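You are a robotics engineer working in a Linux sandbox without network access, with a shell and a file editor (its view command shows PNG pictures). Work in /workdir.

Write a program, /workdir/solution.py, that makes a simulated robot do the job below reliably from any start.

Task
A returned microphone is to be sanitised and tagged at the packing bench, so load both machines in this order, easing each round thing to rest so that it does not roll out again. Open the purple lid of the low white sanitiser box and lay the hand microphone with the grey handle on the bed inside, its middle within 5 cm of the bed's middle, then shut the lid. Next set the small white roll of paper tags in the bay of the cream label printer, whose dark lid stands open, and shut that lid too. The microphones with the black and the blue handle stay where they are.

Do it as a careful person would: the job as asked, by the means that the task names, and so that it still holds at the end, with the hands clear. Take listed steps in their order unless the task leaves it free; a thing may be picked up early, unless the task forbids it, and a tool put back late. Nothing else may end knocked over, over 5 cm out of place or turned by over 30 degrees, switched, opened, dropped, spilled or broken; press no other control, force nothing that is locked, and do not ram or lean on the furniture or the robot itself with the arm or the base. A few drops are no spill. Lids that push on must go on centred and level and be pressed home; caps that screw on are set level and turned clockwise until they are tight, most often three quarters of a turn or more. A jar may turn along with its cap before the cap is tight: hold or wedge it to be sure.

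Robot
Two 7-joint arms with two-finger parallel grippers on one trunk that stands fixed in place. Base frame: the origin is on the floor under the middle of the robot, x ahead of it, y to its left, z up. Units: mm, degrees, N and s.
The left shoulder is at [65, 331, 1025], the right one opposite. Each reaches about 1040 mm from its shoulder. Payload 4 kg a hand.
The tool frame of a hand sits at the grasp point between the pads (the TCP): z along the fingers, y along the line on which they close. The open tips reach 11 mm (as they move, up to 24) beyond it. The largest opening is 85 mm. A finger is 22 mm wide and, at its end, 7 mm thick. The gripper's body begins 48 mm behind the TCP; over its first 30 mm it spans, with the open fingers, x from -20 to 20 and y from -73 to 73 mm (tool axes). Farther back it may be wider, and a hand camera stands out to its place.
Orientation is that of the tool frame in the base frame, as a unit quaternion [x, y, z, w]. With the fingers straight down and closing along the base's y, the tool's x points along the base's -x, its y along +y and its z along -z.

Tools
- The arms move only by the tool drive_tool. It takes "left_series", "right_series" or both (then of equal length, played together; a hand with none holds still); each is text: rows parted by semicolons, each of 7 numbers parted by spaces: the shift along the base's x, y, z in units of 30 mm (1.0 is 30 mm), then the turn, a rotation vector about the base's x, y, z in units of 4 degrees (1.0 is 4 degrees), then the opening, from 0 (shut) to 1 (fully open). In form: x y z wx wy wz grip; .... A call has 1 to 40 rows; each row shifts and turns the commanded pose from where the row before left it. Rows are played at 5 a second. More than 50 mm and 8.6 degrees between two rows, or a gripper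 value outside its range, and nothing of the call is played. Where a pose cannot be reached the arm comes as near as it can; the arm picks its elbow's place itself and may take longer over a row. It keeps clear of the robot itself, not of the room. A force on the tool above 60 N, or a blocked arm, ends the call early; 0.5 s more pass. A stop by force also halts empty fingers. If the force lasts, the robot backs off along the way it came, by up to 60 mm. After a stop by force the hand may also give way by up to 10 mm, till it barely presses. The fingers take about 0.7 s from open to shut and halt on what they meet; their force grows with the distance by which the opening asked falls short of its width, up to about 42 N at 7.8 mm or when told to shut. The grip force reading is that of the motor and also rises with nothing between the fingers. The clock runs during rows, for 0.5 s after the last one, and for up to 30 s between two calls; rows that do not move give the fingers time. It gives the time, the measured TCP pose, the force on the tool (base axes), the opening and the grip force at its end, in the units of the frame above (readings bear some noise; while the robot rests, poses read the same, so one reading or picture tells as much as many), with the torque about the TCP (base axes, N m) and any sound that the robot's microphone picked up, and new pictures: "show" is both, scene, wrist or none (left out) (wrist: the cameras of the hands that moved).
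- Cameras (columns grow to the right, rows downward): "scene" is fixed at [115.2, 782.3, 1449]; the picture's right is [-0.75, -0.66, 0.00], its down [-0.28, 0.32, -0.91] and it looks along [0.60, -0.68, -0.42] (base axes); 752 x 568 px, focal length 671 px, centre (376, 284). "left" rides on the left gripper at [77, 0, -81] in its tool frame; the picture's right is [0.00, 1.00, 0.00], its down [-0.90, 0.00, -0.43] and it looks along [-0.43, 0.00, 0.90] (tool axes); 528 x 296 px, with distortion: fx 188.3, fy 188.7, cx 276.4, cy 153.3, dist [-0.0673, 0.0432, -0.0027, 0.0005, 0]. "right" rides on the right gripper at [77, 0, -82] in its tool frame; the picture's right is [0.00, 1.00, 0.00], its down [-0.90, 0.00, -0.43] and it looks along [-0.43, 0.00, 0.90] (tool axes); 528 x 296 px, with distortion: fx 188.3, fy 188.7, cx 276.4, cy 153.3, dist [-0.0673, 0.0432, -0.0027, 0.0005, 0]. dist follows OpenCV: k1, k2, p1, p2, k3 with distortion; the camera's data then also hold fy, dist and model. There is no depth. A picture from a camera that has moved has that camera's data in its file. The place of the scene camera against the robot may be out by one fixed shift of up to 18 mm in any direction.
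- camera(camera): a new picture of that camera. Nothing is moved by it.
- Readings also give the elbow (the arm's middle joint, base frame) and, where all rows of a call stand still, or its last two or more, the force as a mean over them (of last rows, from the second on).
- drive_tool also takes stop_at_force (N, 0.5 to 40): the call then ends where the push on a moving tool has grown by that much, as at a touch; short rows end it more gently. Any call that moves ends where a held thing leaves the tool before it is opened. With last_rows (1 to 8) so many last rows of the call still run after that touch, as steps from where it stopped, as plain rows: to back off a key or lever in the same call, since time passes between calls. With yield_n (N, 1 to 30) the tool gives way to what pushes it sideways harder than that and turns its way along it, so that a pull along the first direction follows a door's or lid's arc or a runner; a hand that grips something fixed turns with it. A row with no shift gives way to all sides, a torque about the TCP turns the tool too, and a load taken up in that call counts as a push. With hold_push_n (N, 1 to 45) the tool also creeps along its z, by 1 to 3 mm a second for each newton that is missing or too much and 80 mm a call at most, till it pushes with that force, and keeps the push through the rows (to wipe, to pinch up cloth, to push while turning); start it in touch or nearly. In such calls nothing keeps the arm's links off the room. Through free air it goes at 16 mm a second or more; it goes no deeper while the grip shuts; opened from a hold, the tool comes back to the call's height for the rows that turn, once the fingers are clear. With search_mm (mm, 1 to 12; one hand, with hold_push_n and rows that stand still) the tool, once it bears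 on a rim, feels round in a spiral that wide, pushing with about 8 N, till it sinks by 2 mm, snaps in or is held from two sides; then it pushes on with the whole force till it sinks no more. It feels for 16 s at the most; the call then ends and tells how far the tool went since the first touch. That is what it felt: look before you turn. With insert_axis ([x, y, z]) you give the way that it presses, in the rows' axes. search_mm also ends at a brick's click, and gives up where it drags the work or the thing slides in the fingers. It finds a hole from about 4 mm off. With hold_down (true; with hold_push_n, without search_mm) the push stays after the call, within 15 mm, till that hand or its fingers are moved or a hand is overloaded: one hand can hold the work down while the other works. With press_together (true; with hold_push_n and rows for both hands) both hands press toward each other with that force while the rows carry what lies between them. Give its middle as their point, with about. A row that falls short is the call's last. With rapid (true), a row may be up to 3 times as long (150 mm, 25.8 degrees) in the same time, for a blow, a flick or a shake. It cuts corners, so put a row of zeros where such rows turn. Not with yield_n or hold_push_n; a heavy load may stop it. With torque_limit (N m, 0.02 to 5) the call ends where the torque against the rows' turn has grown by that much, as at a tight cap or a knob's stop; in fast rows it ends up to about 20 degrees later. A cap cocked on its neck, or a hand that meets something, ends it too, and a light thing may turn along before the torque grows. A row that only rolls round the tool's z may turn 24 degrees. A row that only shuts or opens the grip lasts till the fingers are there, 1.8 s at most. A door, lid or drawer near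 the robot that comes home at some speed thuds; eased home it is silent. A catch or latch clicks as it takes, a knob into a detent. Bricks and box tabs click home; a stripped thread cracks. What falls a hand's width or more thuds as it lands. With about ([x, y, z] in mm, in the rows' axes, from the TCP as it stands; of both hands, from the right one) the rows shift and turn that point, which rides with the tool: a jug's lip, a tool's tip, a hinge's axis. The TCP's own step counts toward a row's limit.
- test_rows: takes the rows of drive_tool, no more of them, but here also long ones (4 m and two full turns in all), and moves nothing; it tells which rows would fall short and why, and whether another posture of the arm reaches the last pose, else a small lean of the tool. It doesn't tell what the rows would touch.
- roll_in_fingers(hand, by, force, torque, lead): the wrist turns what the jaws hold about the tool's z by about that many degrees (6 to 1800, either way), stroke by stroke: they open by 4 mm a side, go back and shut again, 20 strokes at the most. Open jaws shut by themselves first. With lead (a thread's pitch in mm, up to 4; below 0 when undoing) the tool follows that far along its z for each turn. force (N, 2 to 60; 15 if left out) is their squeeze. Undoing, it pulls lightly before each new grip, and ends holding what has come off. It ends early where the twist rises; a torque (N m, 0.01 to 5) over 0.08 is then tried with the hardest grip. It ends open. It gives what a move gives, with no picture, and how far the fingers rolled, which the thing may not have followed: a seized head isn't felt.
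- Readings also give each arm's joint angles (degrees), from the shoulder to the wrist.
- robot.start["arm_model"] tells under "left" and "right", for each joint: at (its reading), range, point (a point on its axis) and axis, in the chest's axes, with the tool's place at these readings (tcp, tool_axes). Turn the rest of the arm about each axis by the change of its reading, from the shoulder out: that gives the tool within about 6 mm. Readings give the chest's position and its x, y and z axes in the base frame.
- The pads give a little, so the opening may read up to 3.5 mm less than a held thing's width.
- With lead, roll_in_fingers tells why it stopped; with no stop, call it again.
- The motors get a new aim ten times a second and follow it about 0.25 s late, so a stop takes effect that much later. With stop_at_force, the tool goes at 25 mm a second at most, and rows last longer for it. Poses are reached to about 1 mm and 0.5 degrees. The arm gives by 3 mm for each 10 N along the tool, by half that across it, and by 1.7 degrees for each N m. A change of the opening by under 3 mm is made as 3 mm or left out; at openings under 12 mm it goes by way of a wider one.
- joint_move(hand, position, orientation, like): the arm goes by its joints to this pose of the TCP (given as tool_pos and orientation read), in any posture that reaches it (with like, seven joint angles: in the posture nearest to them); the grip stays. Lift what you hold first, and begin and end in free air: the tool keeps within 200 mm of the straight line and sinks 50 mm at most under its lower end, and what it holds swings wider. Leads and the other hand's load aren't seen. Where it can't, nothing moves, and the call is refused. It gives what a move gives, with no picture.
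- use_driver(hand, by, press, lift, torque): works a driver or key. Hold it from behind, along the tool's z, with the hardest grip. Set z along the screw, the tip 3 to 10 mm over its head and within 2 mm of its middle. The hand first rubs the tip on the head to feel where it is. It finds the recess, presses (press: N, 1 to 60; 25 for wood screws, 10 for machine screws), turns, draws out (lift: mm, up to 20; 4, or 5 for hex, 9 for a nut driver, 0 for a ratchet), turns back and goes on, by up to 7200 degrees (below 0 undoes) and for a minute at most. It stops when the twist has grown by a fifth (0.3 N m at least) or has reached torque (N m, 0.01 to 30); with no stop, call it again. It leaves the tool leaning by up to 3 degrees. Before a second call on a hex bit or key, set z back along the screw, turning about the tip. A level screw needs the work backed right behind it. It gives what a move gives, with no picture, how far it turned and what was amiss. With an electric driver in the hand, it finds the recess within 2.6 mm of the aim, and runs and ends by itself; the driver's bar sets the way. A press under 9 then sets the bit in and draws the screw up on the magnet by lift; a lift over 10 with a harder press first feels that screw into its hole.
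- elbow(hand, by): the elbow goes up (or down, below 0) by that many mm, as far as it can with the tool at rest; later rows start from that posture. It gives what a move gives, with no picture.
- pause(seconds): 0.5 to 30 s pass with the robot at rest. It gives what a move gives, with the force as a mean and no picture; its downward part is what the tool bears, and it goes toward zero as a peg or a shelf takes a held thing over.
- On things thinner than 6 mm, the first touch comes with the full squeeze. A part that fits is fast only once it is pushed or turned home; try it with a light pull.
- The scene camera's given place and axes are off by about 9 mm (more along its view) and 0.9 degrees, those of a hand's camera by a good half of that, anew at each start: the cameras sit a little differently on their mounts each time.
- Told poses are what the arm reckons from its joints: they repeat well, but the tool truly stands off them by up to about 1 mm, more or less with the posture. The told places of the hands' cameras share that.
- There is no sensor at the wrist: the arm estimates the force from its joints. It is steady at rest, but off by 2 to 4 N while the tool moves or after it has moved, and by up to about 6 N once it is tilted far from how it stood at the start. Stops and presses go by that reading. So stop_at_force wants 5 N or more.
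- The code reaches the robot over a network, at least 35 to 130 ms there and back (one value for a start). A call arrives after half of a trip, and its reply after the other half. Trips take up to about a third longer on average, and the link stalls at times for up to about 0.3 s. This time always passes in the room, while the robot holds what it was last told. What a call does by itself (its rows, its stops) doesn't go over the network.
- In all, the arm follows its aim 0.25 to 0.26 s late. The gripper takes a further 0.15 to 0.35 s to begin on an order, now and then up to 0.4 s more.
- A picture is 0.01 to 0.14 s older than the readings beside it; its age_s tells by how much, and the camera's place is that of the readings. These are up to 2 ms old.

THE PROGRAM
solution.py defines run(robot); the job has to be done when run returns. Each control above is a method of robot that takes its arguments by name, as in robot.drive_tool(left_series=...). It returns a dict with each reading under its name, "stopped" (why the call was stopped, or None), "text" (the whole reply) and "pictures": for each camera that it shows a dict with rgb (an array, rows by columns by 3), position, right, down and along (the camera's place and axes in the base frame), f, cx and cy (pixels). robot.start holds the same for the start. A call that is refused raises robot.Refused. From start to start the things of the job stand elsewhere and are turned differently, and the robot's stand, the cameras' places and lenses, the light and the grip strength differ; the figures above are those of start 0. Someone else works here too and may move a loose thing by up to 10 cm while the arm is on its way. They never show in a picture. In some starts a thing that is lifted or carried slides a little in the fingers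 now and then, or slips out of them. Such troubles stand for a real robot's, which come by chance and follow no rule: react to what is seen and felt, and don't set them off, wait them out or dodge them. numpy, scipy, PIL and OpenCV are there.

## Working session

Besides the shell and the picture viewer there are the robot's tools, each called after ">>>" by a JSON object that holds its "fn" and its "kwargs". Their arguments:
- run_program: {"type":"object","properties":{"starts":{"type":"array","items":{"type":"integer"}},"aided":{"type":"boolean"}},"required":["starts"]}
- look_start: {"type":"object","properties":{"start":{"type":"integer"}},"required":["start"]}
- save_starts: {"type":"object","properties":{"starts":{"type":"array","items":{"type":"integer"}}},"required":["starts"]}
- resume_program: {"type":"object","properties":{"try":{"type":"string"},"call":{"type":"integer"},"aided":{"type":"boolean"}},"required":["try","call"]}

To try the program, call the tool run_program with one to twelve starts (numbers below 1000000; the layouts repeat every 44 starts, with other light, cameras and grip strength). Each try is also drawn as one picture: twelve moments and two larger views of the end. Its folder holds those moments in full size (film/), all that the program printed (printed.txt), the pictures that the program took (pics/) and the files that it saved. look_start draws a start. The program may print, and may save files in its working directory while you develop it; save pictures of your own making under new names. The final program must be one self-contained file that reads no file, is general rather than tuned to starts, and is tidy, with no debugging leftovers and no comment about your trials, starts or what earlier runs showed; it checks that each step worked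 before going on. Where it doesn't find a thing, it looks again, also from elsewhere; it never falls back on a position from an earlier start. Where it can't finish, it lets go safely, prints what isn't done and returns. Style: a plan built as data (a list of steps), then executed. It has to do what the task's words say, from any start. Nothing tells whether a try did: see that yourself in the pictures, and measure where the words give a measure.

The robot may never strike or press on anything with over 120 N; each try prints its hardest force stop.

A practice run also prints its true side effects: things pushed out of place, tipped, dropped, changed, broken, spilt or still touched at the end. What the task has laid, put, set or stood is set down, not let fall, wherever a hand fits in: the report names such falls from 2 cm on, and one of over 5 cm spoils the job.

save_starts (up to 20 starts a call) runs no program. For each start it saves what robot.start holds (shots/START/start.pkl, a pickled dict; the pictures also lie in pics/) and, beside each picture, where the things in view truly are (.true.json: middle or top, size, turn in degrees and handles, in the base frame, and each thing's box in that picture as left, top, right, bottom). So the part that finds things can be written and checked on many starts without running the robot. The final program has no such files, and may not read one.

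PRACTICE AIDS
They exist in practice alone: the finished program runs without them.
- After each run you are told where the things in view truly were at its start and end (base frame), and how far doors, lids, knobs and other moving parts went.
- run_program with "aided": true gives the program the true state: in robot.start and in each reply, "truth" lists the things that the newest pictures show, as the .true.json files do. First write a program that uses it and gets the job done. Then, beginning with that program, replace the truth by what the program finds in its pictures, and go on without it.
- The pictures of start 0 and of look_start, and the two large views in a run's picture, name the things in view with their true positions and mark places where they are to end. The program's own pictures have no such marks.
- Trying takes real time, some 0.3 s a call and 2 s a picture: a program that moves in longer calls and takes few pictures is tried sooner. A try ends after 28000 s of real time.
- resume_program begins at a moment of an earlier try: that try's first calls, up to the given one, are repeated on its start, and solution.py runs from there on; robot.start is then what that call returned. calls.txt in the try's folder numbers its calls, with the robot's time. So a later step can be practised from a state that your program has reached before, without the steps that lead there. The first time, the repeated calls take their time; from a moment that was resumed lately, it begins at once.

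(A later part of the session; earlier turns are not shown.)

>>> {"fn": "run_program", "kwargs": {"starts": [45,77,79,56,48,61,49,52], "aided": true}}

```text
start 45: the program ran to its end; ended at 178 s after 101 calls; force stops 0; side effects: none; picture: runs/009_start45/film.png
truly, at the start (base frame, mm): microphone sanitiser lid middle [879.0, 410.0, 966.0], turned to -0.0 degrees (shut 0.0, open 100.0); hand microphone middle [651.0, 442.0, 902.0], turned -75.0 degrees; tag roll middle [579.0, -67.0, 895.0], turned -33.0 degrees; label printer roll bay top [900.0, -130.0, 942.0], turned -90.0 degrees; label printer lid middle [986.0, -130.0, 992.0], turned to 100.0 degrees (shut 0.0, open 100.0); battery pack middle [500.0, 90.0, 890.0], turned -80.0 degrees; uncrimped badge middle [510.0, -270.0, 883.0], turned -90.0 degrees; field recorder record key middle [626.0, 95.0, 917.0], slid to -0.0 (shut 0.0, open 3.0); foam windscreen middle [530.0, 720.0, 912.0]; battery pack middle [500.0, 200.0, 890.0], turned -90.0 degrees; field recorder  switch middle [619.0, 160.0, 919.0], turned to -7.0 degrees (shut -7.0, open 7.0); hand microphone middle [490.0, 431.0, 902.0], turned -80.0 degrees; foam windscreen middle [530.0, 810.0, 912.0]; uncrimped badge middle [510.0, -340.0, 883.0], turned -90.0 degrees
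truly, at the end (base frame, mm): microphone sanitiser lid middle [879.0, 410.0, 966.0], turned to -0.0 degrees (shut 0.0, open 100.0); label printer lid middle [897.0, -130.0, 971.0], turned to -0.0 degrees (shut 0.0, open 100.0); battery pack middle [500.0, 200.0, 890.0], turned -90.0 degrees; uncrimped badge middle [510.0, -270.0, 883.0], turned -90.0 degrees; uncrimped badge middle [510.0, -340.0, 883.0], turned -90.0 degrees; hand microphone middle [490.0, 431.0, 902.0], turned -80.0 degrees; field recorder  switch middle [619.0, 160.0, 919.0], turned to -7.0 degrees (shut -7.0, open 7.0); battery pack middle [500.0, 90.0, 890.0], turned -80.0 degrees; badge press lever middle [758.0, -370.0, 1120.0], turned to -42.0 degrees (shut -42.0, open 0.0); uncrimped badge middle [510.0, -410.0, 883.0], turned -90.0 degrees; hand microphone middle [560.0, 441.0, 902.0], turned -85.0 degrees; field recorder record key middle [626.0, 95.0, 917.0], slid to -0.0 (shut 0.0, open 3.0); field recorder battery lid middle [731.0, 123.0, 936.0], turned to -0.0 degrees (shut 0.0, open 100.0); field recorder middle [707.0, 121.0, 904.0], turned -86.0 degrees; label printer print key middle [770.0, -150.0, 942.0], slid to -0.0 (shut 0.0, open 3.0)
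truly, parts that move: microphone sanitiser lid turns from 0 (shut) to 100 (open) degrees: -0 at the start, -0 to 97.1 on the way, -0 at the end; label printer lid turns from 0 (shut) to 100 (open) degrees: 100 at the start, -0 to 100 on the way, -0 at the end; field recorder record key slides from 0 (shut) to 3 (open) mm: -0 at the start, -0 to -0 on the way, -0 at the end; field recorder  switch turns from -7 (shut) to 7 (open) degrees: -7 at the start, -7 to -7 on the way, -7 at the end; field recorder battery lid turns from 0 (shut) to 100 (open) degrees: -0 at the start, -0 to -0 on the way, -0 at the end; badge press lever turns from -42 (shut) to 0 (open) degrees: -42 at the start, -42 to -42 on the way, -42 at the end; microphone sanitiser start key slides from 0 (shut) to 3 (open) mm: -0 at the start, -0 to -0 on the way, -0 at the end; microphone sanitiser power switch turns from -7 (shut) to 7 (open) degrees: -7 at the start, -7 to -7 on the way, -7 at the end

start 77: the program ran to its end; ended at 205 s after 123 calls; force stops 0; side effects: none; picture: runs/009_start77/film.png
truly, at the start (base frame, mm): microphone sanitiser lid middle [879.0, 410.0, 966.0], turned to -0.0 degrees (shut 0.0, open 100.0); hand microphone middle [615.0, 291.0, 902.0], turned 3.0 degrees; tag roll middle [539.0, -59.0, 895.0], turned 24.0 degrees; label printer roll bay top [900.0, -130.0, 942.0], turned -90.0 degrees; label printer lid middle [986.0, -130.0, 992.0], turned to 100.0 degrees (shut 0.0, open 100.0); battery pack middle [500.0, 90.0, 890.0], turned -80.0 degrees; foam windscreen middle [530.0, 720.0, 912.0]; uncrimped badge middle [510.0, -270.0, 883.0], turned -90.0 degrees; field recorder record key middle [626.0, 95.0, 917.0], slid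 to -0.0 (shut 0.0, open 3.0); hand microphone middle [490.0, 431.0, 902.0], turned -80.0 degrees; battery pack middle [500.0, 200.0, 890.0], turned -90.0 degrees; foam windscreen middle [530.0, 810.0, 912.0]; field recorder  switch middle [619.0, 160.0, 919.0], turned to -7.0 degrees (shut -7.0, open 7.0); uncrimped badge middle [510.0, -340.0, 883.0], turned -90.0 degrees; hand microphone middle [560.0, 441.0, 902.0], turned -85.0 degrees
truly, at the end (base frame, mm): microphone sanitiser lid middle [879.0, 410.0, 966.0], turned to -0.0 degrees (shut 0.0, open 100.0); label printer lid middle [897.0, -130.0, 971.0], turned to -0.0 degrees (shut 0.0, open 100.0); battery pack middle [500.0, 200.0, 890.0], turned -90.0 degrees; uncrimped badge middle [510.0, -270.0, 883.0], turned -90.0 degrees; uncrimped badge middle [510.0, -340.0, 883.0], turned -90.0 degrees; hand microphone middle [490.0, 431.0, 902.0], turned -80.0 degrees; field recorder  switch middle [619.0, 160.0, 919.0], turned to -7.0 degrees (shut -7.0, open 7.0); battery pack middle [500.0, 90.0, 890.0], turned -80.0 degrees; uncrimped badge middle [510.0, -410.0, 883.0], turned -90.0 degrees; badge press lever middle [758.0, -370.0, 1120.0], turned to -42.0 degrees (shut -42.0, open 0.0); hand microphone middle [560.0, 441.0, 902.0], turned -85.0 degrees; field recorder record key middle [626.0, 95.0, 917.0], slid to -0.0 (shut 0.0, open 3.0); field recorder battery lid middle [731.0, 123.0, 936.0], turned to -0.0 degrees (shut 0.0, open 100.0); field recorder middle [707.0, 121.0, 904.0], turned -86.0 degrees; label printer print key middle [770.0, -150.0, 942.0], slid to -0.0 (shut 0.0, open 3.0)
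truly, parts that move: microphone sanitiser lid turns from 0 (shut) to 100 (open) degrees: -0 at the start, -0 to 96.9 on the way, -0 at the end; label printer lid turns from 0 (shut) to 100 (open) degrees: 100 at the start, -0 to 100 on the way, -0 at the end; field recorder record key slides from 0 (shut) to 3 (open) mm: -0 at the start, -0 to -0 on the way, -0 at the end; field recorder  switch turns from -7 (shut) to 7 (open) degrees: -7 at the start, -7 to -7 on the way, -7 at the end; field recorder battery lid turns from 0 (shut) to 100 (open) degrees: -0 at the start, -0 to -0 on the way, -0 at the end; badge press lever turns from -42 (shut) to 0 (open) degrees: -42 at the start, -42 to -42 on the way, -42 at the end; microphone sanitiser start key slides from 0 (shut) to 3 (open) mm: -0 at the start, -0 to -0 on the way, -0 at the end; microphone sanitiser power switch turns from -7 (shut) to 7 (open) degrees: -7 at the start, -7 to -7 on the way, -7 at the end

start 79: the program ran to its end; ended at 184 s after 105 calls; force stops 0; side effects: none; picture: runs/009_start79/film.png
truly, at the start (base frame, mm): microphone sanitiser lid middle [879.0, 410.0, 966.0], turned to -0.0 degrees (shut 0.0, open 100.0); hand microphone middle [568.0, 282.0, 902.0], turned 3.0 degrees; tag roll middle [546.0, -157.0, 895.0], turned -68.0 degrees; label printer roll bay top [900.0, -130.0, 942.0], turned -90.0 degrees; label printer lid middle [986.0, -130.0, 992.0], turned to 100.0 degrees (shut 0.0, open 100.0); battery pack middle [500.0, 200.0, 890.0], turned -90.0 degrees; battery pack middle [500.0, 90.0, 890.0], turned -80.0 degrees; hand microphone middle [490.0, 431.0, 902.0], turned -80.0 degrees; field recorder  switch middle [619.0,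 160.0, 919.0], turned to -7.0 degrees (shut -7.0, open 7.0); uncrimped badge middle [510.0, -270.0, 883.0], turned -90.0 degrees; hand microphone middle [560.0, 441.0, 902.0], turned -85.0 degrees; field recorder record key middle [626.0, 95.0, 917.0], slid to -0.0 (shut 0.0, open 3.0); uncrimped badge middle [510.0, -340.0, 883.0], turned -90.0 degrees; field recorder middle [707.0, 121.0, 904.0], turned -86.0 degrees; field recorder battery lid middle [731.0, 123.0, 936.0], turned to -0.0 degrees (shut 0.0, open 100.0)
truly, at the end (base frame, mm): microphone sanitiser lid middle [879.0, 410.0, 966.0], turned to -0.0 degrees (shut 0.0, open 100.0); label printer lid middle [897.0, -130.0, 971.0], turned to -0.0 degrees (shut 0.0, open 100.0); battery pack middle [500.0, 200.0, 890.0], turned -90.0 degrees; uncrimped badge middle [510.0, -270.0, 883.0], turned -90.0 degrees; uncrimped badge middle [510.0, -340.0, 883.0], turned -90.0 degrees; hand microphone middle [490.0, 431.0, 902.0], turned -80.0 degrees; field recorder  switch middle [619.0, 160.0, 919.0], turned to -7.0 degrees (shut -7.0, open 7.0); battery pack middle [500.0, 90.0, 890.0], turned -80.0 degrees; uncrimped badge middle [510.0, -410.0, 883.0], turned -90.0 degrees; badge press lever middle [758.0, -370.0, 1120.0], turned to -42.0 degrees (shut -42.0, open 0.0); hand microphone middle [560.0, 441.0, 902.0], turned -85.0 degrees; field recorder record key middle [626.0, 95.0, 917.0], slid to -0.0 (shut 0.0, open 3.0); field recorder battery lid middle [731.0, 123.0, 936.0], turned to -0.0 degrees (shut 0.0, open 100.0); field recorder middle [707.0, 121.0, 904.0], turned -86.0 degrees; label printer print key middle [770.0, -150.0, 942.0], slid to -0.0 (shut 0.0, open 3.0)
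truly, parts that move: microphone sanitiser lid turns from 0 (shut) to 100 (open) degrees: -0 at the start, -0 to 97.1 on the way, -0 at the end; label printer lid turns from 0 (shut) to 100 (open) degrees: 100 at the start, -0 to 100 on the way, -0 at the end; field recorder  switch turns from -7 (shut) to 7 (open) degrees: -7 at the start, -7 to -7 on the way, -7 at the end; field recorder record key slides from 0 (shut) to 3 (open) mm: -0 at the start, -0 to -0 on the way, -0 at the end; field recorder battery lid turns from 0 (shut) to 100 (open) degrees: -0 at the start, -0 to -0 on the way, -0 at the end; badge press lever turns from -42 (shut) to 0 (open) degrees: -42 at the start, -42 to -42 on the way, -42 at the end; microphone sanitiser start key slides from 0 (shut) to 3 (open) mm: -0 at the start, -0 to -0 on the way, -0 at the end; microphone sanitiser power switch turns from -7 (shut) to 7 (open) degrees: -7 at the start, -7 to -7 on the way, -7 at the end

start 56: the program ran to its end; ended at 179 s after 101 calls; force stops 0; side effects: none; picture: runs/009_start56/film.png
truly, at the start (base frame, mm): microphone sanitiser lid middle [879.0, 460.0, 966.0], turned to -0.0 degrees (shut 0.0, open 100.0); hand microphone middle [630.0, 501.0, 902.0], turned -90.0 degrees; tag roll middle [523.0, -110.0, 895.0], turned -14.0 degrees; label printer roll bay top [900.0, -80.0, 942.0], turned -90.0 degrees; label printer lid middle [986.0, -80.0, 992.0], turned to 100.0 degrees (shut 0.0, open 100.0); battery pack middle [500.0, 250.0, 890.0], turned -90.0 degrees; uncrimped badge middle [510.0, -220.0, 883.0], turned -90.0 degrees; battery pack middle [500.0, 140.0, 890.0], turned -80.0 degrees; hand microphone middle [490.0, 481.0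, 902.0], turned -80.0 degrees; uncrimped badge middle [510.0, -290.0, 883.0], turned -90.0 degrees; field recorder  switch middle [619.0, 210.0, 919.0], turned to -7.0 degrees (shut -7.0, open 7.0); hand microphone middle [560.0, 491.0, 902.0], turned -85.0 degrees; field recorder record key middle [626.0, 145.0, 917.0], slid to -0.0 (shut 0.0, open 3.0); uncrimped badge middle [510.0, -360.0, 883.0], turned -90.0 degrees
truly, at the end (base frame, mm): microphone sanitiser lid middle [879.0, 460.0, 966.0], turned to -0.0 degrees (shut 0.0, open 100.0); label printer lid middle [897.0, -80.0, 971.0], turned to -0.0 degrees (shut 0.0, open 100.0); battery pack middle [500.0, 250.0, 890.0], turned -90.0 degrees; uncrimped badge middle [510.0, -220.0, 883.0], turned -90.0 degrees; uncrimped badge middle [510.0, -290.0, 883.0], turned -90.0 degrees; battery pack middle [500.0, 140.0, 890.0], turned -80.0 degrees; field recorder  switch middle [619.0, 210.0, 919.0], turned to -7.0 degrees (shut -7.0, open 7.0); uncrimped badge middle [510.0, -360.0, 883.0], turned -90.0 degrees; badge press lever middle [758.0, -320.0, 1120.0], turned to -42.0 degrees (shut -42.0, open 0.0); field recorder record key middle [626.0, 145.0, 917.0], slid to -0.0 (shut 0.0, open 3.0); hand microphone middle [490.0, 481.0, 902.0], turned -80.0 degrees; hand microphone middle [560.0, 491.0, 902.0], turned -85.0 degrees; field recorder middle [707.0, 171.0, 904.0], turned -86.0 degrees; field recorder battery lid middle [731.0, 173.0, 936.0], turned to -0.0 degrees (shut 0.0, open 100.0)
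truly, parts that move: microphone sanitiser lid turns from 0 (shut) to 100 (open) degrees: -0 at the start, -0 to 96.6 on the way, -0 at the end; label printer lid turns from 0 (shut) to 100 (open) degrees: 100 at the start, -0 to 100 on the way, -0 at the end; field recorder  switch turns from -7 (shut) to 7 (open) degrees: -7 at the start, -7 to -7 on the way, -7 at the end; field recorder record key slides from 0 (shut) to 3 (open) mm: -0 at the start, -0 to -0 on the way, -0 at the end; field recorder battery lid turns from 0 (shut) to 100 (open) degrees: -0 at the start, -0 to -0 on the way, -0 at the end; badge press lever turns from -42 (shut) to 0 (open) degrees: -42 at the start, -42 to -42 on the way, -42 at the end; microphone sanitiser start key slides from 0 (shut) to 3 (open) mm: -0 at the start, -0 to -0 on the way, -0 at the end; microphone sanitiser power switch turns from -7 (shut) to 7 (open) degrees: -7 at the start, -7 to -7 on the way, -7 at the end

start 48: the program ran to its end; ended at 193 s after 110 calls; force stops 0; side effects: none; picture: runs/009_start48/film.png
truly, at the start (base frame, mm): microphone sanitiser lid middle [876.0, -367.0, 966.0], turned to -0.0 degrees (shut 0.0, open 100.0); hand microphone middle [729.0, -162.0, 902.0], turned -135.0 degrees; tag roll middle [260.0, -532.0, 895.0], turned 83.0 degrees; label printer roll bay top [509.0, -764.0, 942.0], turned -135.0 degrees; label printer lid middle [570.0, -825.0, 992.0], turned to 100.0 degrees (shut 0.0, open 100.0); field recorder record key middle [474.0, -410.0, 917.0], slid to -0.0 (shut 0.0, open 3.0); battery pack middle [382.0, -325.0, 890.0], turned -125.0 degrees; field recorder  switch middle [516.0, -360.0, 919.0], turned to -7.0 degrees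 (shut -7.0, open 7.0); battery pack middle [460.0, -247.0, 890.0], turned -135.0 degrees; field recorder battery lid middle [568.0, -465.0, 936.0], turned to -0.0 degrees (shut 0.0, open 100.0); hand microphone middle [616.0, -77.0, 902.0], turned -125.0 degrees; label printer power switch middle [463.0, -640.0, 944.0], turned to -7.0 degrees (shut -7.0, open 7.0); field recorder middle [550.0, -449.0, 904.0], turned -131.0 degrees; label printer print key middle [403.0, -686.0, 942.0], slid to -0.0 (shut 0.0, open 3.0); hand microphone middle [673.0, -120.0, 902.0], turned -130.0 degrees; uncrimped badge middle [134.0, -587.0, 883.0], turned -135.0 degrees
truly, at the end (base frame, mm): microphone sanitiser lid middle [876.0, -367.0, 966.0], turned to -0.0 degrees (shut 0.0, open 100.0); hand microphone middle [873.0, -373.0, 942.0], turned -135.0 degrees; microphone sanitiser bed top [877.0, -368.0, 920.0], turned -135.0 degrees; label printer roll bay top [509.0, -764.0, 942.0], turned -135.0 degrees; label printer lid middle [507.0, -762.0, 971.0], turned to -0.0 degrees (shut 0.0, open 100.0); battery pack middle [460.0, -247.0, 890.0], turned -135.0 degrees; field recorder  switch middle [516.0, -360.0, 919.0], turned to -7.0 degrees (shut -7.0, open 7.0); battery pack middle [382.0, -325.0, 890.0], turned -125.0 degrees; field recorder record key middle [474.0, -410.0, 917.0], slid to -0.0 (shut 0.0, open 3.0); field recorder battery lid middle [568.0, -465.0, 936.0], turned to -0.0 degrees (shut 0.0, open 100.0); field recorder middle [550.0, -449.0, 904.0], turned -131.0 degrees; hand microphone middle [616.0, -77.0, 902.0], turned -125.0 degrees; hand microphone middle [673.0, -120.0, 902.0], turned -130.0 degrees; microphone sanitiser start key middle [746.0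, -336.0, 922.0], slid to -0.0 (shut 0.0, open 3.0)
truly, parts that move: microphone sanitiser lid turns from 0 (shut) to 100 (open) degrees: -0 at the start, -0 to 96.9 on the way, -0 at the end; label printer lid turns from 0 (shut) to 100 (open) degrees: 100 at the start, -0 to 100 on the way, -0 at the end; field recorder record key slides from 0 (shut) to 3 (open) mm: -0 at the start, -0 to -0 on the way, -0 at the end; field recorder  switch turns from -7 (shut) to 7 (open) degrees: -7 at the start, -7 to -7 on the way, -7 at the end; field recorder battery lid turns from 0 (shut) to 100 (open) degrees: -0 at the start, -0 to -0 on the way, -0 at the end; label printer power switch turns from -7 (shut) to 7 (open) degrees: -7 at the start, -7 to -7 on the way, -7 at the end; label printer print key slides from 0 (shut) to 3 (open) mm: -0 at the start, -0 to -0 on the way, -0 at the end; badge press lever turns from -42 (shut) to 0 (open) degrees: -42 at the start, -42 to -42 on the way, -42 at the end

start 61: the program ran to its end; ended at 190 s after 111 calls; force stops 0; side effects: none; picture: runs/009_start61/film.png
truly, at the start (base frame, mm): microphone sanitiser lid middle [876.0, -366.0, 966.0], turned to -0.0 degrees (shut 0.0, open 100.0); hand microphone middle [669.0, -259.0, 902.0], turned -161.0 degrees; tag roll middle [288.0, -469.0, 895.0], turned -18.0 degrees; label printer roll bay top [509.0, -763.0, 942.0], turned -135.0 degrees; label printer lid middle [570.0, -824.0, 992.0], turned to 100.0 degrees (shut 0.0, open 100.0); hand microphone middle [616.0, -77.0, 902.0], turned -125.0 degrees; battery pack middle [382.0, -325.0, 890.0], turned -125.0 degrees; hand microphone middle [673.0, -119.0, 902.0], turned -130.0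 degrees; field recorder record key middle [475.0, -410.0, 917.0], slid to -0.0 (shut 0.0, open 3.0); battery pack middle [460.0, -247.0, 890.0], turned -135.0 degrees; field recorder  switch middle [516.0, -360.0, 919.0], turned to -7.0 degrees (shut -7.0, open 7.0); field recorder battery lid middle [569.0, -465.0, 936.0], turned to -0.0 degrees (shut 0.0, open 100.0); field recorder middle [550.0, -449.0, 904.0], turned -131.0 degrees
truly, at the end (base frame, mm): microphone sanitiser lid middle [876.0, -367.0, 966.0], turned to -0.0 degrees (shut 0.0, open 100.0); hand microphone middle [872.0, -372.0, 942.0], turned -136.0 degrees; microphone sanitiser bed top [877.0, -367.0, 920.0], turned -135.0 degrees; label printer roll bay top [510.0, -764.0, 942.0], turned -135.0 degrees; label printer lid middle [507.0, -761.0, 971.0], turned to -0.0 degrees (shut 0.0, open 100.0); battery pack middle [460.0, -247.0, 890.0], turned -135.0 degrees; field recorder  switch middle [516.0, -360.0, 919.0], turned to -7.0 degrees (shut -7.0, open 7.0); battery pack middle [382.0, -325.0, 890.0], turned -125.0 degrees; field recorder record key middle [475.0, -410.0, 917.0], slid to -0.0 (shut 0.0, open 3.0); field recorder battery lid middle [569.0, -465.0, 936.0], turned to -0.0 degrees (shut 0.0, open 100.0); field recorder middle [550.0, -449.0, 904.0], turned -131.0 degrees; hand microphone middle [616.0, -77.0, 902.0], turned -125.0 degrees; hand microphone middle [673.0, -119.0, 902.0], turned -130.0 degrees; microphone sanitiser start key middle [746.0, -336.0, 922.0], slid to -0.0 (shut 0.0, open 3.0)
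truly, parts that move: microphone sanitiser lid turns from 0 (shut) to 100 (open) degrees: -0 at the start, -0 to 97.2 on the way, -0 at the end; label printer lid turns from 0 (shut) to 100 (open) degrees: 100 at the start, -0 to 100 on the way, -0 at the end; field recorder record key slides from 0 (shut) to 3 (open) mm: -0 at the start, -0 to -0 on the way, -0 at the end; field recorder  switch turns from -7 (shut) to 7 (open) degrees: -7 at the start, -7 to -7 on the way, -7 at the end; field recorder battery lid turns from 0 (shut) to 100 (open) degrees: -0 at the start, -0 to -0 on the way, -0 at the end; microphone sanitiser start key slides from 0 (shut) to 3 (open) mm: -0 at the start, -0 to -0 on the way, -0 at the end; microphone sanitiser power switch turns from -7 (shut) to 7 (open) degrees: -7 at the start, -7 to -7 on the way, -7 at the end; dry cabinet  switch turns from -7 (shut) to 7 (open) degrees: -7 at the start, -7 to -7 on the way, -7 at the end

start 49: the program ran to its end; ended at 195 s after 112 calls; force stops 0; side effects: none; picture: runs/009_start49/film.png
truly, at the start (base frame, mm): microphone sanitiser lid middle [367.0, 876.0, 966.0], turned to -0.0 degrees (shut 0.0, open 100.0); hand microphone middle [227.0, 686.0, 902.0], turned -44.0 degrees; tag roll middle [430.0, 346.0, 895.0], turned 34.0 degrees; label printer roll bay top [764.0, 509.0, 942.0], turned -45.0 degrees; label printer lid middle [825.0, 570.0, 992.0], turned to 100.0 degrees (shut 0.0, open 100.0); field recorder record key middle [410.0, 474.0, 917.0], slid to -0.0 (shut 0.0, open 3.0); field recorder  switch middle [360.0, 515.0, 919.0], turned to -7.0 degrees (shut -7.0, open 7.0); battery pack middle [325.0, 382.0, 890.0], turned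 -35.0 degrees; field recorder battery lid middle [465.0, 568.0, 936.0], turned to -0.0 degrees (shut 0.0, open 100.0); battery pack middle [248.0, 460.0, 890.0], turned -45.0 degrees; field recorder middle [450.0, 550.0, 904.0], turned -41.0 degrees; uncrimped badge middle [587.0, 134.0, 883.0], turned -45.0 degrees; label printer power switch middle [640.0, 463.0, 944.0], turned to -7.0 degrees (shut -7.0, open 7.0); uncrimped badge middle [636.0, 85.0, 883.0], turned -45.0 degrees; label printer print key middle [686.0, 403.0, 942.0], slid to -0.0 (shut 0.0, open 3.0); uncrimped badge middle [686.0, 35.0, 883.0], turned -45.0 degrees
truly, at the end (base frame, mm): microphone sanitiser lid middle [367.0, 876.0, 966.0], turned to -0.0 degrees (shut 0.0, open 100.0); label printer roll bay top [764.0, 509.0, 942.0], turned -45.0 degrees; label printer lid middle [762.0, 507.0, 971.0], turned to -0.0 degrees (shut 0.0, open 100.0); battery pack middle [325.0, 382.0, 890.0], turned -35.0 degrees; field recorder record key middle [410.0, 474.0, 917.0], slid to -0.0 (shut 0.0, open 3.0); uncrimped badge middle [587.0, 134.0, 883.0], turned -45.0 degrees; field recorder  switch middle [360.0, 515.0, 919.0], turned to -7.0 degrees (shut -7.0, open 7.0); label printer power switch middle [640.0, 463.0, 944.0], turned to -7.0 degrees (shut -7.0, open 7.0); label printer print key middle [686.0, 403.0, 942.0], slid to -0.0 (shut 0.0, open 3.0); battery pack middle [248.0, 460.0, 890.0], turned -45.0 degrees; field recorder battery lid middle [465.0, 568.0, 936.0], turned to -0.0 degrees (shut 0.0, open 100.0); uncrimped badge middle [636.0, 85.0, 883.0], turned -45.0 degrees; field recorder middle [450.0, 550.0, 904.0], turned -41.0 degrees; badge press lever middle [833.0,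 239.0, 1120.0], turned to -42.0 degrees (shut -42.0, open 0.0)
truly, parts that move: microphone sanitiser lid turns from 0 (shut) to 100 (open) degrees: -0 at the start, -0 to 98.3 on the way, -0 at the end; label printer lid turns from 0 (shut) to 100 (open) degrees: 100 at the start, -0 to 100 on the way, -0 at the end; field recorder record key slides from 0 (shut) to 3 (open) mm: -0 at the start, -0 to -0 on the way, -0 at the end; field recorder  switch turns from -7 (shut) to 7 (open) degrees: -7 at the start, -7 to -7 on the way, -7 at the end; field recorder battery lid turns from 0 (shut) to 100 (open) degrees: -0 at the start, -0 to -0 on the way, -0 at the end; label printer power switch turns from -7 (shut) to 7 (open) degrees: -7 at the start, -7 to -7 on the way, -7 at the end; label printer print key slides from 0 (shut) to 3 (open) mm: -0 at the start, -0 to -0 on the way, -0 at the end; badge press lever turns from -42 (shut) to 0 (open) degrees: -42 at the start, -42 to -42 on the way, -42 at the end

start 52: the program ran to its end; ended at 175 s after 101 calls; force stops 0; side effects: none; picture: runs/009_start52/film.png
truly, at the start (base frame, mm): microphone sanitiser lid middle [367.0, 876.0, 966.0], turned to -0.0 degrees (shut 0.0, open 100.0); hand microphone middle [162.0, 729.0, 902.0], turned -45.0 degrees; tag roll middle [533.0, 234.0, 895.0], turned -159.0 degrees; label printer roll bay top [764.0, 509.0, 942.0], turned -45.0 degrees; label printer lid middle [825.0, 570.0, 992.0], turned to 100.0 degrees (shut 0.0, open 100.0); field recorder record key middle [410.0, 474.0, 917.0], slid to -0.0 (shut 0.0, open 3.0); field recorder  switch middle [360.0, 515.0, 919.0], turned to -7.0 degrees (shut -7.0, open 7.0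); field recorder battery lid middle [465.0, 568.0, 936.0], turned to -0.0 degrees (shut 0.0, open 100.0); field recorder middle [450.0, 550.0, 904.0], turned -41.0 degrees; battery pack middle [325.0, 382.0, 890.0], turned -35.0 degrees; battery pack middle [248.0, 460.0, 890.0], turned -45.0 degrees; uncrimped badge middle [587.0, 134.0, 883.0], turned -45.0 degrees; label printer power switch middle [640.0, 463.0, 944.0], turned to -7.0 degrees (shut -7.0, open 7.0); uncrimped badge middle [636.0, 85.0, 883.0], turned -45.0 degrees; uncrimped badge middle [686.0, 35.0, 883.0], turned -45.0 degrees; microphone sanitiser start key middle [336.0, 746.0, 922.0], slid to -0.0 (shut 0.0, open 3.0)
truly, at the end (base frame, mm): microphone sanitiser lid middle [367.0, 876.0, 966.0], turned to -0.0 degrees (shut 0.0, open 100.0); label printer roll bay top [764.0, 509.0, 942.0], turned -45.0 degrees; label printer lid middle [762.0, 507.0, 971.0], turned to -0.0 degrees (shut 0.0, open 100.0); battery pack middle [325.0, 382.0, 890.0], turned -35.0 degrees; field recorder record key middle [410.0, 474.0, 917.0], slid to -0.0 (shut 0.0, open 3.0); uncrimped badge middle [587.0, 134.0, 883.0], turned -45.0 degrees; field recorder  switch middle [360.0, 515.0, 919.0], turned to -7.0 degrees (shut -7.0, open 7.0); label printer power switch middle [640.0, 463.0, 944.0], turned to -7.0 degrees (shut -7.0, open 7.0); label printer print key middle [686.0, 403.0, 942.0], slid to -0.0 (shut 0.0, open 3.0); battery pack middle [248.0, 460.0, 890.0], turned -45.0 degrees; field recorder battery lid middle [465.0, 568.0, 936.0], turned to -0.0 degrees (shut 0.0, open 100.0); field recorder middle [450.0, 550.0, 904.0], turned -41.0 degrees; uncrimped badge middle [636.0, 85.0, 883.0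], turned -45.0 degrees; badge press lever middle [833.0, 239.0, 1120.0], turned to -42.0 degrees (shut -42.0, open 0.0)
truly, parts that move: microphone sanitiser lid turns from 0 (shut) to 100 (open) degrees: -0 at the start, -0 to 97.4 on the way, -0 at the end; label printer lid turns from 0 (shut) to 100 (open) degrees: 100 at the start, -0 to 100 on the way, -0 at the end; field recorder record key slides from 0 (shut) to 3 (open) mm: -0 at the start, -0 to -0 on the way, -0 at the end; field recorder  switch turns from -7 (shut) to 7 (open) degrees: -7 at the start, -7 to -7 on the way, -7 at the end; field recorder battery lid turns from 0 (shut) to 100 (open) degrees: -0 at the start, -0 to -0 on the way, -0 at the end; label printer power switch turns from -7 (shut) to 7 (open) degrees: -7 at the start, -7 to -7 on the way, -7 at the end; microphone sanitiser start key slides from 0 (shut) to 3 (open) mm: -0 at the start, -0 to -0 on the way, -0 at the end; label printer print key slides from 0 (shut) to 3 (open) mm: -0 at the start, -0 to -0 on the way, -0 at the end
```

```bash
cd /workdir; for s in 45 77 79 56 48 61 49 52; do echo == $s; grep -hE "TROUBLE|plan|heard|touch True|Trace" runs/009_start$s/log.txt | sed -e 's/ j .* el [-0-9]* [-0-9]* [-0-9]*//' | cut -c1-170; done; cat runs/009_start77/log.txt | grep -vE "pic " | cut -c1-150 | sed -n 20,110p
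```

```text
== 45
plan 4.311630889088711 (1, 1, 0, 0, 28, np.float64(11.0), 96, 0, 0)
touch True [-1.3  0.9  2.3]
#52 t106 l d p 816.7 411.0 1009.0 F 3 -1 6 w 0.0 24  {'heard': 'thud'}
plan 7.693666638238009 (38, 0, -30, 0.0, 0.0)
touch True [-0.6 -0.3 -1. ]
TROUBLE the right hand stopped in row 12 (right hand): the held thing left the tool; the commanded pose is now the measured one
#96 t172 r d p 847.8 -131.2 1010.3 F 4 0 3 w 0.0 24  {'heard': 'thud'}
== 77
plan 6.251630889088711 (0, 1, 0, 0, 28, np.float64(11.0), 84, 0, 0)
touch True [-1.2  0.4  1.6]
#52 t103 l d p 817.7 410.9 1009.3 F 2 1 7 w 0.0 17  {'heard': 'thud'}
plan 7.615285888357741 (38, 0, -30, 0.0, 0.0)
TROUBLE the right hand stopped in row 9 (right hand): the held thing left the tool; the commanded pose is now the measured one
plan 7.613745803991282 (38, 0, -30, 0.0, 0.0)
TROUBLE the right hand stopped in row 19 (right hand): the held thing left the tool; the commanded pose is now the measured one
plan 7.6325868759441 (38, 0, -15, 0.0, 0.0)
touch True [ 0.4 -0.3  3.7]
TROUBLE the right hand stopped in row 12 (right hand): the held thing left the tool; the commanded pose is now the measured one
#118 t198 r d p 848.2 -130.7 1010.5 F 2 1 6 w 0.0 17  {'heard': 'thud'}
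== 79
plan 6.25163088908871 (0, 1, 0, 0, 28, np.float64(11.0), 84, 0, 0)
plan 6.25163088908871 (0, 1, 0, 0, 28, np.float64(11.0), 84, 0, 0)
plan 6.25163088908871 (0, 1, 0, 0, 28, np.float64(11.0), 84, 0, 0)
touch True [-0.1  0.9  2.1]
#56 t110 l d p 817.8 410.2 1009.9 F 4 1 6 w 0.0 33  {'heard': 'thud'}
plan 7.737619447614637 (38, 0, -15, 0.0, 0.0)
touch True [ 1.7 -0.7 -0.5]
TROUBLE the right hand stopped in row 12 (right hand): the held thing left the tool; the commanded pose is now the measured one
#100 t178 r d p 847.9 -131.1 1010.5 F 0 -1 9 w 0.0 33  {'heard': 'thud'}
== 56
plan 4.011630889088711 (1, 1, 0, 0, 28, np.float64(11.0), 82, 0, 0)
touch True [-0.5  1.2  3.8]
TROUBLE the left hand stopped in row 12 (left hand): the held thing left the tool; the commanded pose is now the measured one
plan 8.337988028171656 (41, 0, -30, 0.0, 0.0)
#96 t173 r d p 848.8 -78.9 1010.7 F 4 3 5 w 0.0 28  {'heard': 'thud'}
== 48
plan 5.0509512468170765 (1, 1, 30, 0, 10, np.float64(13.0), 51, 0, 0)
touch True [-0.2  0.6  0.9]
#52 t102 r d p 831.9 -325.2 1009.8 F 4 2 9 w 0.0 35  {'heard': 'thud'}
plan 6.24187401069352 (20, 0, 75, 0.0, 0.0)
TROUBLE missed
plan 4.6186005298149855 (20, 0, 30, 0.0, 0.0)
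touch True [-0.5  0.3  1.7]
#105 t185 r d p 474.1 -728.3 1011.0 F 1 2 2 w 0.0 35 stopped in row 12 (right hand): the force on the tool changed by as much as {'heard': 'thud'}
touch True height over shut lid [-0.1 -0.1 -0.3]
== 61
plan 5.570951246817076 (1, 1, 30, 0, 10, np.float64(13.0), 51, 0, 0)
touch True [-0.2 -1.5  2.7]
#52 t102 r d p 831.5 -324.9 1010.2 F 5 -1 10 w 0.0 21  {'heard': 'thud'}
plan 6.291605616165045 (20, 0, -90, 0.0, 0.0)
TROUBLE the right hand stopped in row 6 (right hand): the held thing left the tool; the commanded pose is now the measured one
plan 6.27171987307541 (20, 0, -90, 0.0, 0.0)
touch True [0.1 0.7 6.9]
#106 t183 r d p 474.5 -728.2 1010.9 F -0 0 2 w 0.0 21 stopped in row 12 (right hand): the force on the tool changed by as much as {'heard': 'thud'}
touch True height over shut lid [ 0.3 -0.2 -0.4]
== 49
plan 0.01999999999999943 (1, 1, 0, 0, 13, 15, 76, 0, 0)
TROUBLE the left hand stopped in row 7 (left hand): the held thing left the tool; the commanded pose is now the measured one
plan 5.684341886080802e-16 (1, 1, 0, 0, 10, 15, 76, 0, 0)
touch True [-0.   0.4  0.7]
touch True height over shut lid [ 0.7 -0.7 -0.1]
plan 4.074747068069001 (20, 0, 45, 0.0, 0.0)
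touch True [ 0.4 -0.6 -0.6]
#107 t190 l d p 728.1 473.0 1010.3 F 4 1 3 w 0.0 16  {'heard': 'thud'}
== 52
plan 0.0 (1, 1, 0, 0, 10, 15, 76, 0, 0)
touch True [ 0.3 -0.9  1. ]
#52 t104 l d p 325.5 833.7 1009.8 F -0 -1 -2 w 0.0 33 stopped in row 14 (left hand): the force on the tool changed by as much as  {'heard': 'thud'}
touch True height over shut lid [ 0.4 -0.4 -0.5]
plan 4.105534807410902 (20, 0, 60, 0.0, 0.0)
touch True [ 0.7  1.4 -0.5]
#96 t170 l d p 729.3 474.5 1010.5 F 2 2 7 w 0.0 33  {'heard': 'thud'}
touch False
#16 t46 l d p 927.1 409.0 1101.7 F -2 2 0 w 0.0 20 j 5 47 30 53 -49 32 35 el 371 310 1307  
#17 t48 l d p 736.4 410.7 1064.0 F -2 -0 0 w 85.2 0 j 2 24 18 95 -54 20 56 el 233 329 1409  
     mic [([615.0, 291.0, 902.0], 3.0, 1)]
     microphone sanitiser lid [940.0, 410.0, 924.0] 96.6
#19 t50 l d p 576.1 411.5 1126.2 F -0 1 0 w 85.2 0 j 20 12 41 86 -18 62 24 el 150 305 1435  
     mic [([615.0, 291.0, 902.0], 3.0, 1)]
plan 6.251630889088711 (0, 1, 0, 0, 28, np.float64(11.0), 84, 0, 0)
#21 t52 l d p 628.5 292.3 990.0 F 1 0 1 w 60.0 0 j 20 41 35 63 -22 83 8 el 322 239 1342  
     mic [([615.0, 291.0, 902.0], 3.0, 1)]
#23 t54 l d p 628.8 292.5 989.1 F 1 0 -0 w 49.9 0 j 20 41 35 63 -22 83 8 el 322 240 1342  
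#24 t58 l d p 628.9 292.2 913.8 F -1 -0 1 w 49.9 0 j 21 44 35 71 -25 72 10 el 338 229 1324  
touch False
     mic [([615.0, 291.0, 902.0], 3.0, 1)]
#26 t60 l d p 629.1 292.4 914.1 F -0 0 1 w 31.2 27 j 21 44 35 71 -25 72 10 el 338 229 1324  
#27 t62 l d p 628.7 292.8 982.2 F -1 -1 -4 w 31.2 26 j 20 41 35 64 -22 82 8 el 323 239 1341  
     mic [([615.0, 292.0, 970.0], 3.0, 1)]
#29 t66 l d p 866.3 420.2 979.9 F -2 1 -3 w 31.2 27 j 4 60 47 34 -49 69 -67 el 426 315 1232  
     mic [([872.0, 407.0, 969.0], 90.0, 28)]
#31 t67 l d p 866.5 419.4 959.2 F -1 1 0 w 31.2 26 j 4 60 46 38 -50 66 -66 el 427 310 1229  
#32 t69 l d p 866.7 419.4 954.8 F -2 -2 1 w 31.2 26 j 4 60 46 38 -50 65 -65 el 428 309 1228 stopped in row 6 (left hand): the force on the tool change
touch True [-1.2  0.4  1.6]
     mic [([873.0, 406.0, 944.0], 91.0, 28)]
#34 t70 l d p 867.1 419.9 955.9 F -0 0 3 w 40.8 1 j 4 60 46 38 -50 65 -65 el 428 309 1228  
#35 t72 l d p 842.6 419.3 998.6 F -2 0 0 w 40.4 0 j 6 55 46 42 -48 67 -64 el 407 302 1262  
     mic [([885.0, 407.0, 942.0], 90.0, 3)]
#37 t76 l d p 735.4 410.1 1064.9 F -1 0 1 w 85.2 0 j -2 24 12 95 -49 18 52 el 229 342 1410  
     mic [([883.0, 407.0, 942.0], 90.0, 1)]
     microphone sanitiser lid [940.0, 410.0, 924.0] 96.7
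#39 t78 l d p 962.2 409.9 1079.8 F -2 2 -0 w 62.4 0 j 1 52 21 49 -49 26 37 el 393 332 1282  
     mic [([883.0, 407.0, 942.0], 90.0, 1)]
     microphone sanitiser lid [940.0, 410.0, 924.0] 96.7
#41 t81 l d p 1000.8 410.9 1057.3 F -4 1 2 w 62.4 0 j -0 60 25 35 -47 30 29 el 427 337 1230  
touch False
#42 t83 l d p 1001.0 409.9 1056.8 F -3 1 2 w 43.9 17 j -0 60 25 35 -47 30 29 el 427 337 1230  
#43 t86 l d p 889.5 409.8 1073.3 F -1 0 3 w 43.9 16 j 3 47 29 50 -39 45 26 el 370 318 1309  
#44 t87 l d p 890.9 410.3 1073.2 F -2 1 -1 w 61.6 0 j 3 48 29 49 -39 46 26 el 372 320 1307  
#45 t88 l d p 854.9 409.9 1107.8 F -2 0 1 w 61.6 0 j 6 41 32 55 -40 47 28 el 339 309 1339  
#46 t91 l d p 737.2 409.7 1064.6 F -2 2 0 w 85.2 0 j 1 24 16 95 -52 19 54 el 232 334 1409  
     mic [([884.0, 407.0, 942.0], 90.0, 1)]
     microphone sanitiser lid [940.0, 410.0, 924.0] 46.3
#48 t95 l d p 920.6 409.2 1079.4 F -2 -2 0 w 0.0 22 j 2 54 34 34 -40 54 20 el 402 323 1269  
     mic [([884.0, 407.0, 942.0], 90.0, 1)]
     microphone sanitiser lid [940.0, 410.0, 924.0] 46.3
#50 t100 l d p 828.4 410.7 1025.3 F -1 2 1 w 0.0 21 j 6 45 32 58 -38 50 28 el 357 306 1322  
touch False
     mic [([884.0, 407.0, 942.0], 90.0, 1)]
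     microphone sanitiser lid [940.0, 410.0, 924.0] 8.1
#52 t103 l d p 817.7 410.9 1009.3 F 2 1 7 w 0.0 17 j 6 43 30 64 -39 45 30 el 349 305 1329  {'heard': 'thud'}
touch False height over shut lid [-1.9  0.8 -0.9]
     mic [([883.0, 407.0, 942.0], 90.0, 1)]
     microphone sanitiser lid [940.0, 410.0, 924.0] -0.0
#54 t105 l d p 784.9 410.5 1042.6 F -2 -1 1 w 0.0 22 j 8 38 32 68 -36 48 30 el 318 302 1356  
#55 t107 l d p 739.1 410.6 1064.7 F -3 1 0 w 85.2 0 j 2 24 18 94 -53 20 55 el 235 329 1408  
     mic [([883.0, 407.0, 942.0], 90.0, 1)]
     microphone sanitiser lid [940.0, 410.0, 924.0] -0.0
#57 t110 l d p 421.6 250.7 1199.6 F -2 2 1 w 85.2 0 j 15 -26 -10 120 29 38 -42 el -116 382 1403  
#58 t114 r d p 747.9 -129.4 1085.3 F -1 0 1 w 85.2 0 j 3 33 -35 81 68 41 -69 el 285 -325 1380  
     label printer lid [950.0, -130.0, 944.0] 100.0
#60 t117 r d p 779.4 -165.3 1078.7 F -0 1 0 w 85.2 0 j -11 59 -71 33 41 80 46 el 408 -407 1249  
     label printer lid [950.0, -130.0, 944.0] 100.0
#62 t122 r d p 756.7 -116.9 1075.2 F 1 0 1 w 85.2 0 j 20 52 -33 32 56 87 -103 el 374 -223 1284  
     label printer lid [950.0, -130.0, 944.0] 100.0
#64 t125 r d p 545.2 -91.4 1102.5 F 2 1 -0 w 85.2 0 j -3 26 -59 81 44 72 -59 el 238 -348 1406  
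     roll [([539.0, -59.0, 895.0], 0)]
plan 7.615285888357741 (38, 0, -30, 0.0, 0.0)
#66 t127 r d p 489.5 -57.8 965.5 F 0 1 1 w 85.2 0 j 14 26 -47 113 74 51 -106 el 235 -294 1406  
     roll [([539.0, -59.0, 895.0], 0)]
#68 t130 r d p 532.6 -57.8 910.0 F 0 0 0 w 85.2 0 j 16 34 -41 112 84 48 -112 el 287 -274 1375  
touch False
     roll [([539.0, -59.0, 895.0], 0)]
#70 t132 r d p 532.8 -57.8 910.5 F 0 -0 1 w 61.6 27 j 16 34 -40 112 84 48 -113 el 287 -273 1375  
#71 t134 r d p 532.3 -58.1 995.6 F 0 0 0 w 50.4 0 j 10 26 -47 105 69 52 -95 el 242 -305 1403 stopped in row 9 (right hand): the held thing left the to
TROUBLE the right hand stopped in row 9 (right hand): the held thing left the tool; the commanded pose is now the measured one
#73 t135 r d p 495.1 -57.9 1042.9 F 1 0 -0 w 85.2 0 j 9 19 -51 104 60 56 -89 el 195 -317 1423  
#74 t137 r d p 546.5 -89.6 1103.8 F 1 0 -0 w 85.2 0 j -4 26 -60 80 44 72 -59 el 241 -350 1404  
     roll [([538.0, -59.0, 895.0], 0)]
plan 7.613745803991282 (38, 0, -30, 0.0, 0.0)
#76 t139 r d p 488.2 -58.4 965.5 F 0 1 1 w 85.2 0 j 14 26 -47 114 74 51 -107 el 234 -294 1406  
     roll [([538.0, -59.0, 895.0], 0)]
#78 t142 r d p 531.5 -58.8 909.6 F 0 1 0 w 85.2 0 j 16 34 -41 112 85 48 -113 el 286 -274 1375  
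touch False
     roll [([538.0, -59.0, 895.0], 0)]
#80 t144 r d p 531.3 -58.8 909.7 F 0 0 1 w 61.6 27 j 16 34 -40 113 85 48 -114 el 286 -272 1375  
#81 t146 r d p 531.3 -58.8 994.8 F 0 -1 0 w 61.6 28 j 10 26 -47 106 70 52 -96 el 241 -304 1404  
     roll [([538.0, -59.0, 980.0], 0)]
#83 t151 r d p 894.2 -128.8 994.5 F 0 0 -1 w 49.9 0 j 8 64 -48 31 62 61 -34 el 434 -288 1213 stopped in row 19 (right hand): the held thing left the t
TROUBLE the right hand stopped in row 19 (right hand): the held thing left the tool; the commanded pose is now the measured one
#85 t152 r d p 857.3 -128.6 1041.5 F 0 1 -1 w 85.2 0 j 5 57 -48 40 61 63 -38 el 408 -305 1261  
#86 t155 r d p 547.1 -90.7 1104.7 F 0 0 -0 w 85.2 0 j -4 26 -60 81 44 72 -59 el 240 -351 1405  
     roll [([875.0, -128.0, 962.0], 9)]
```

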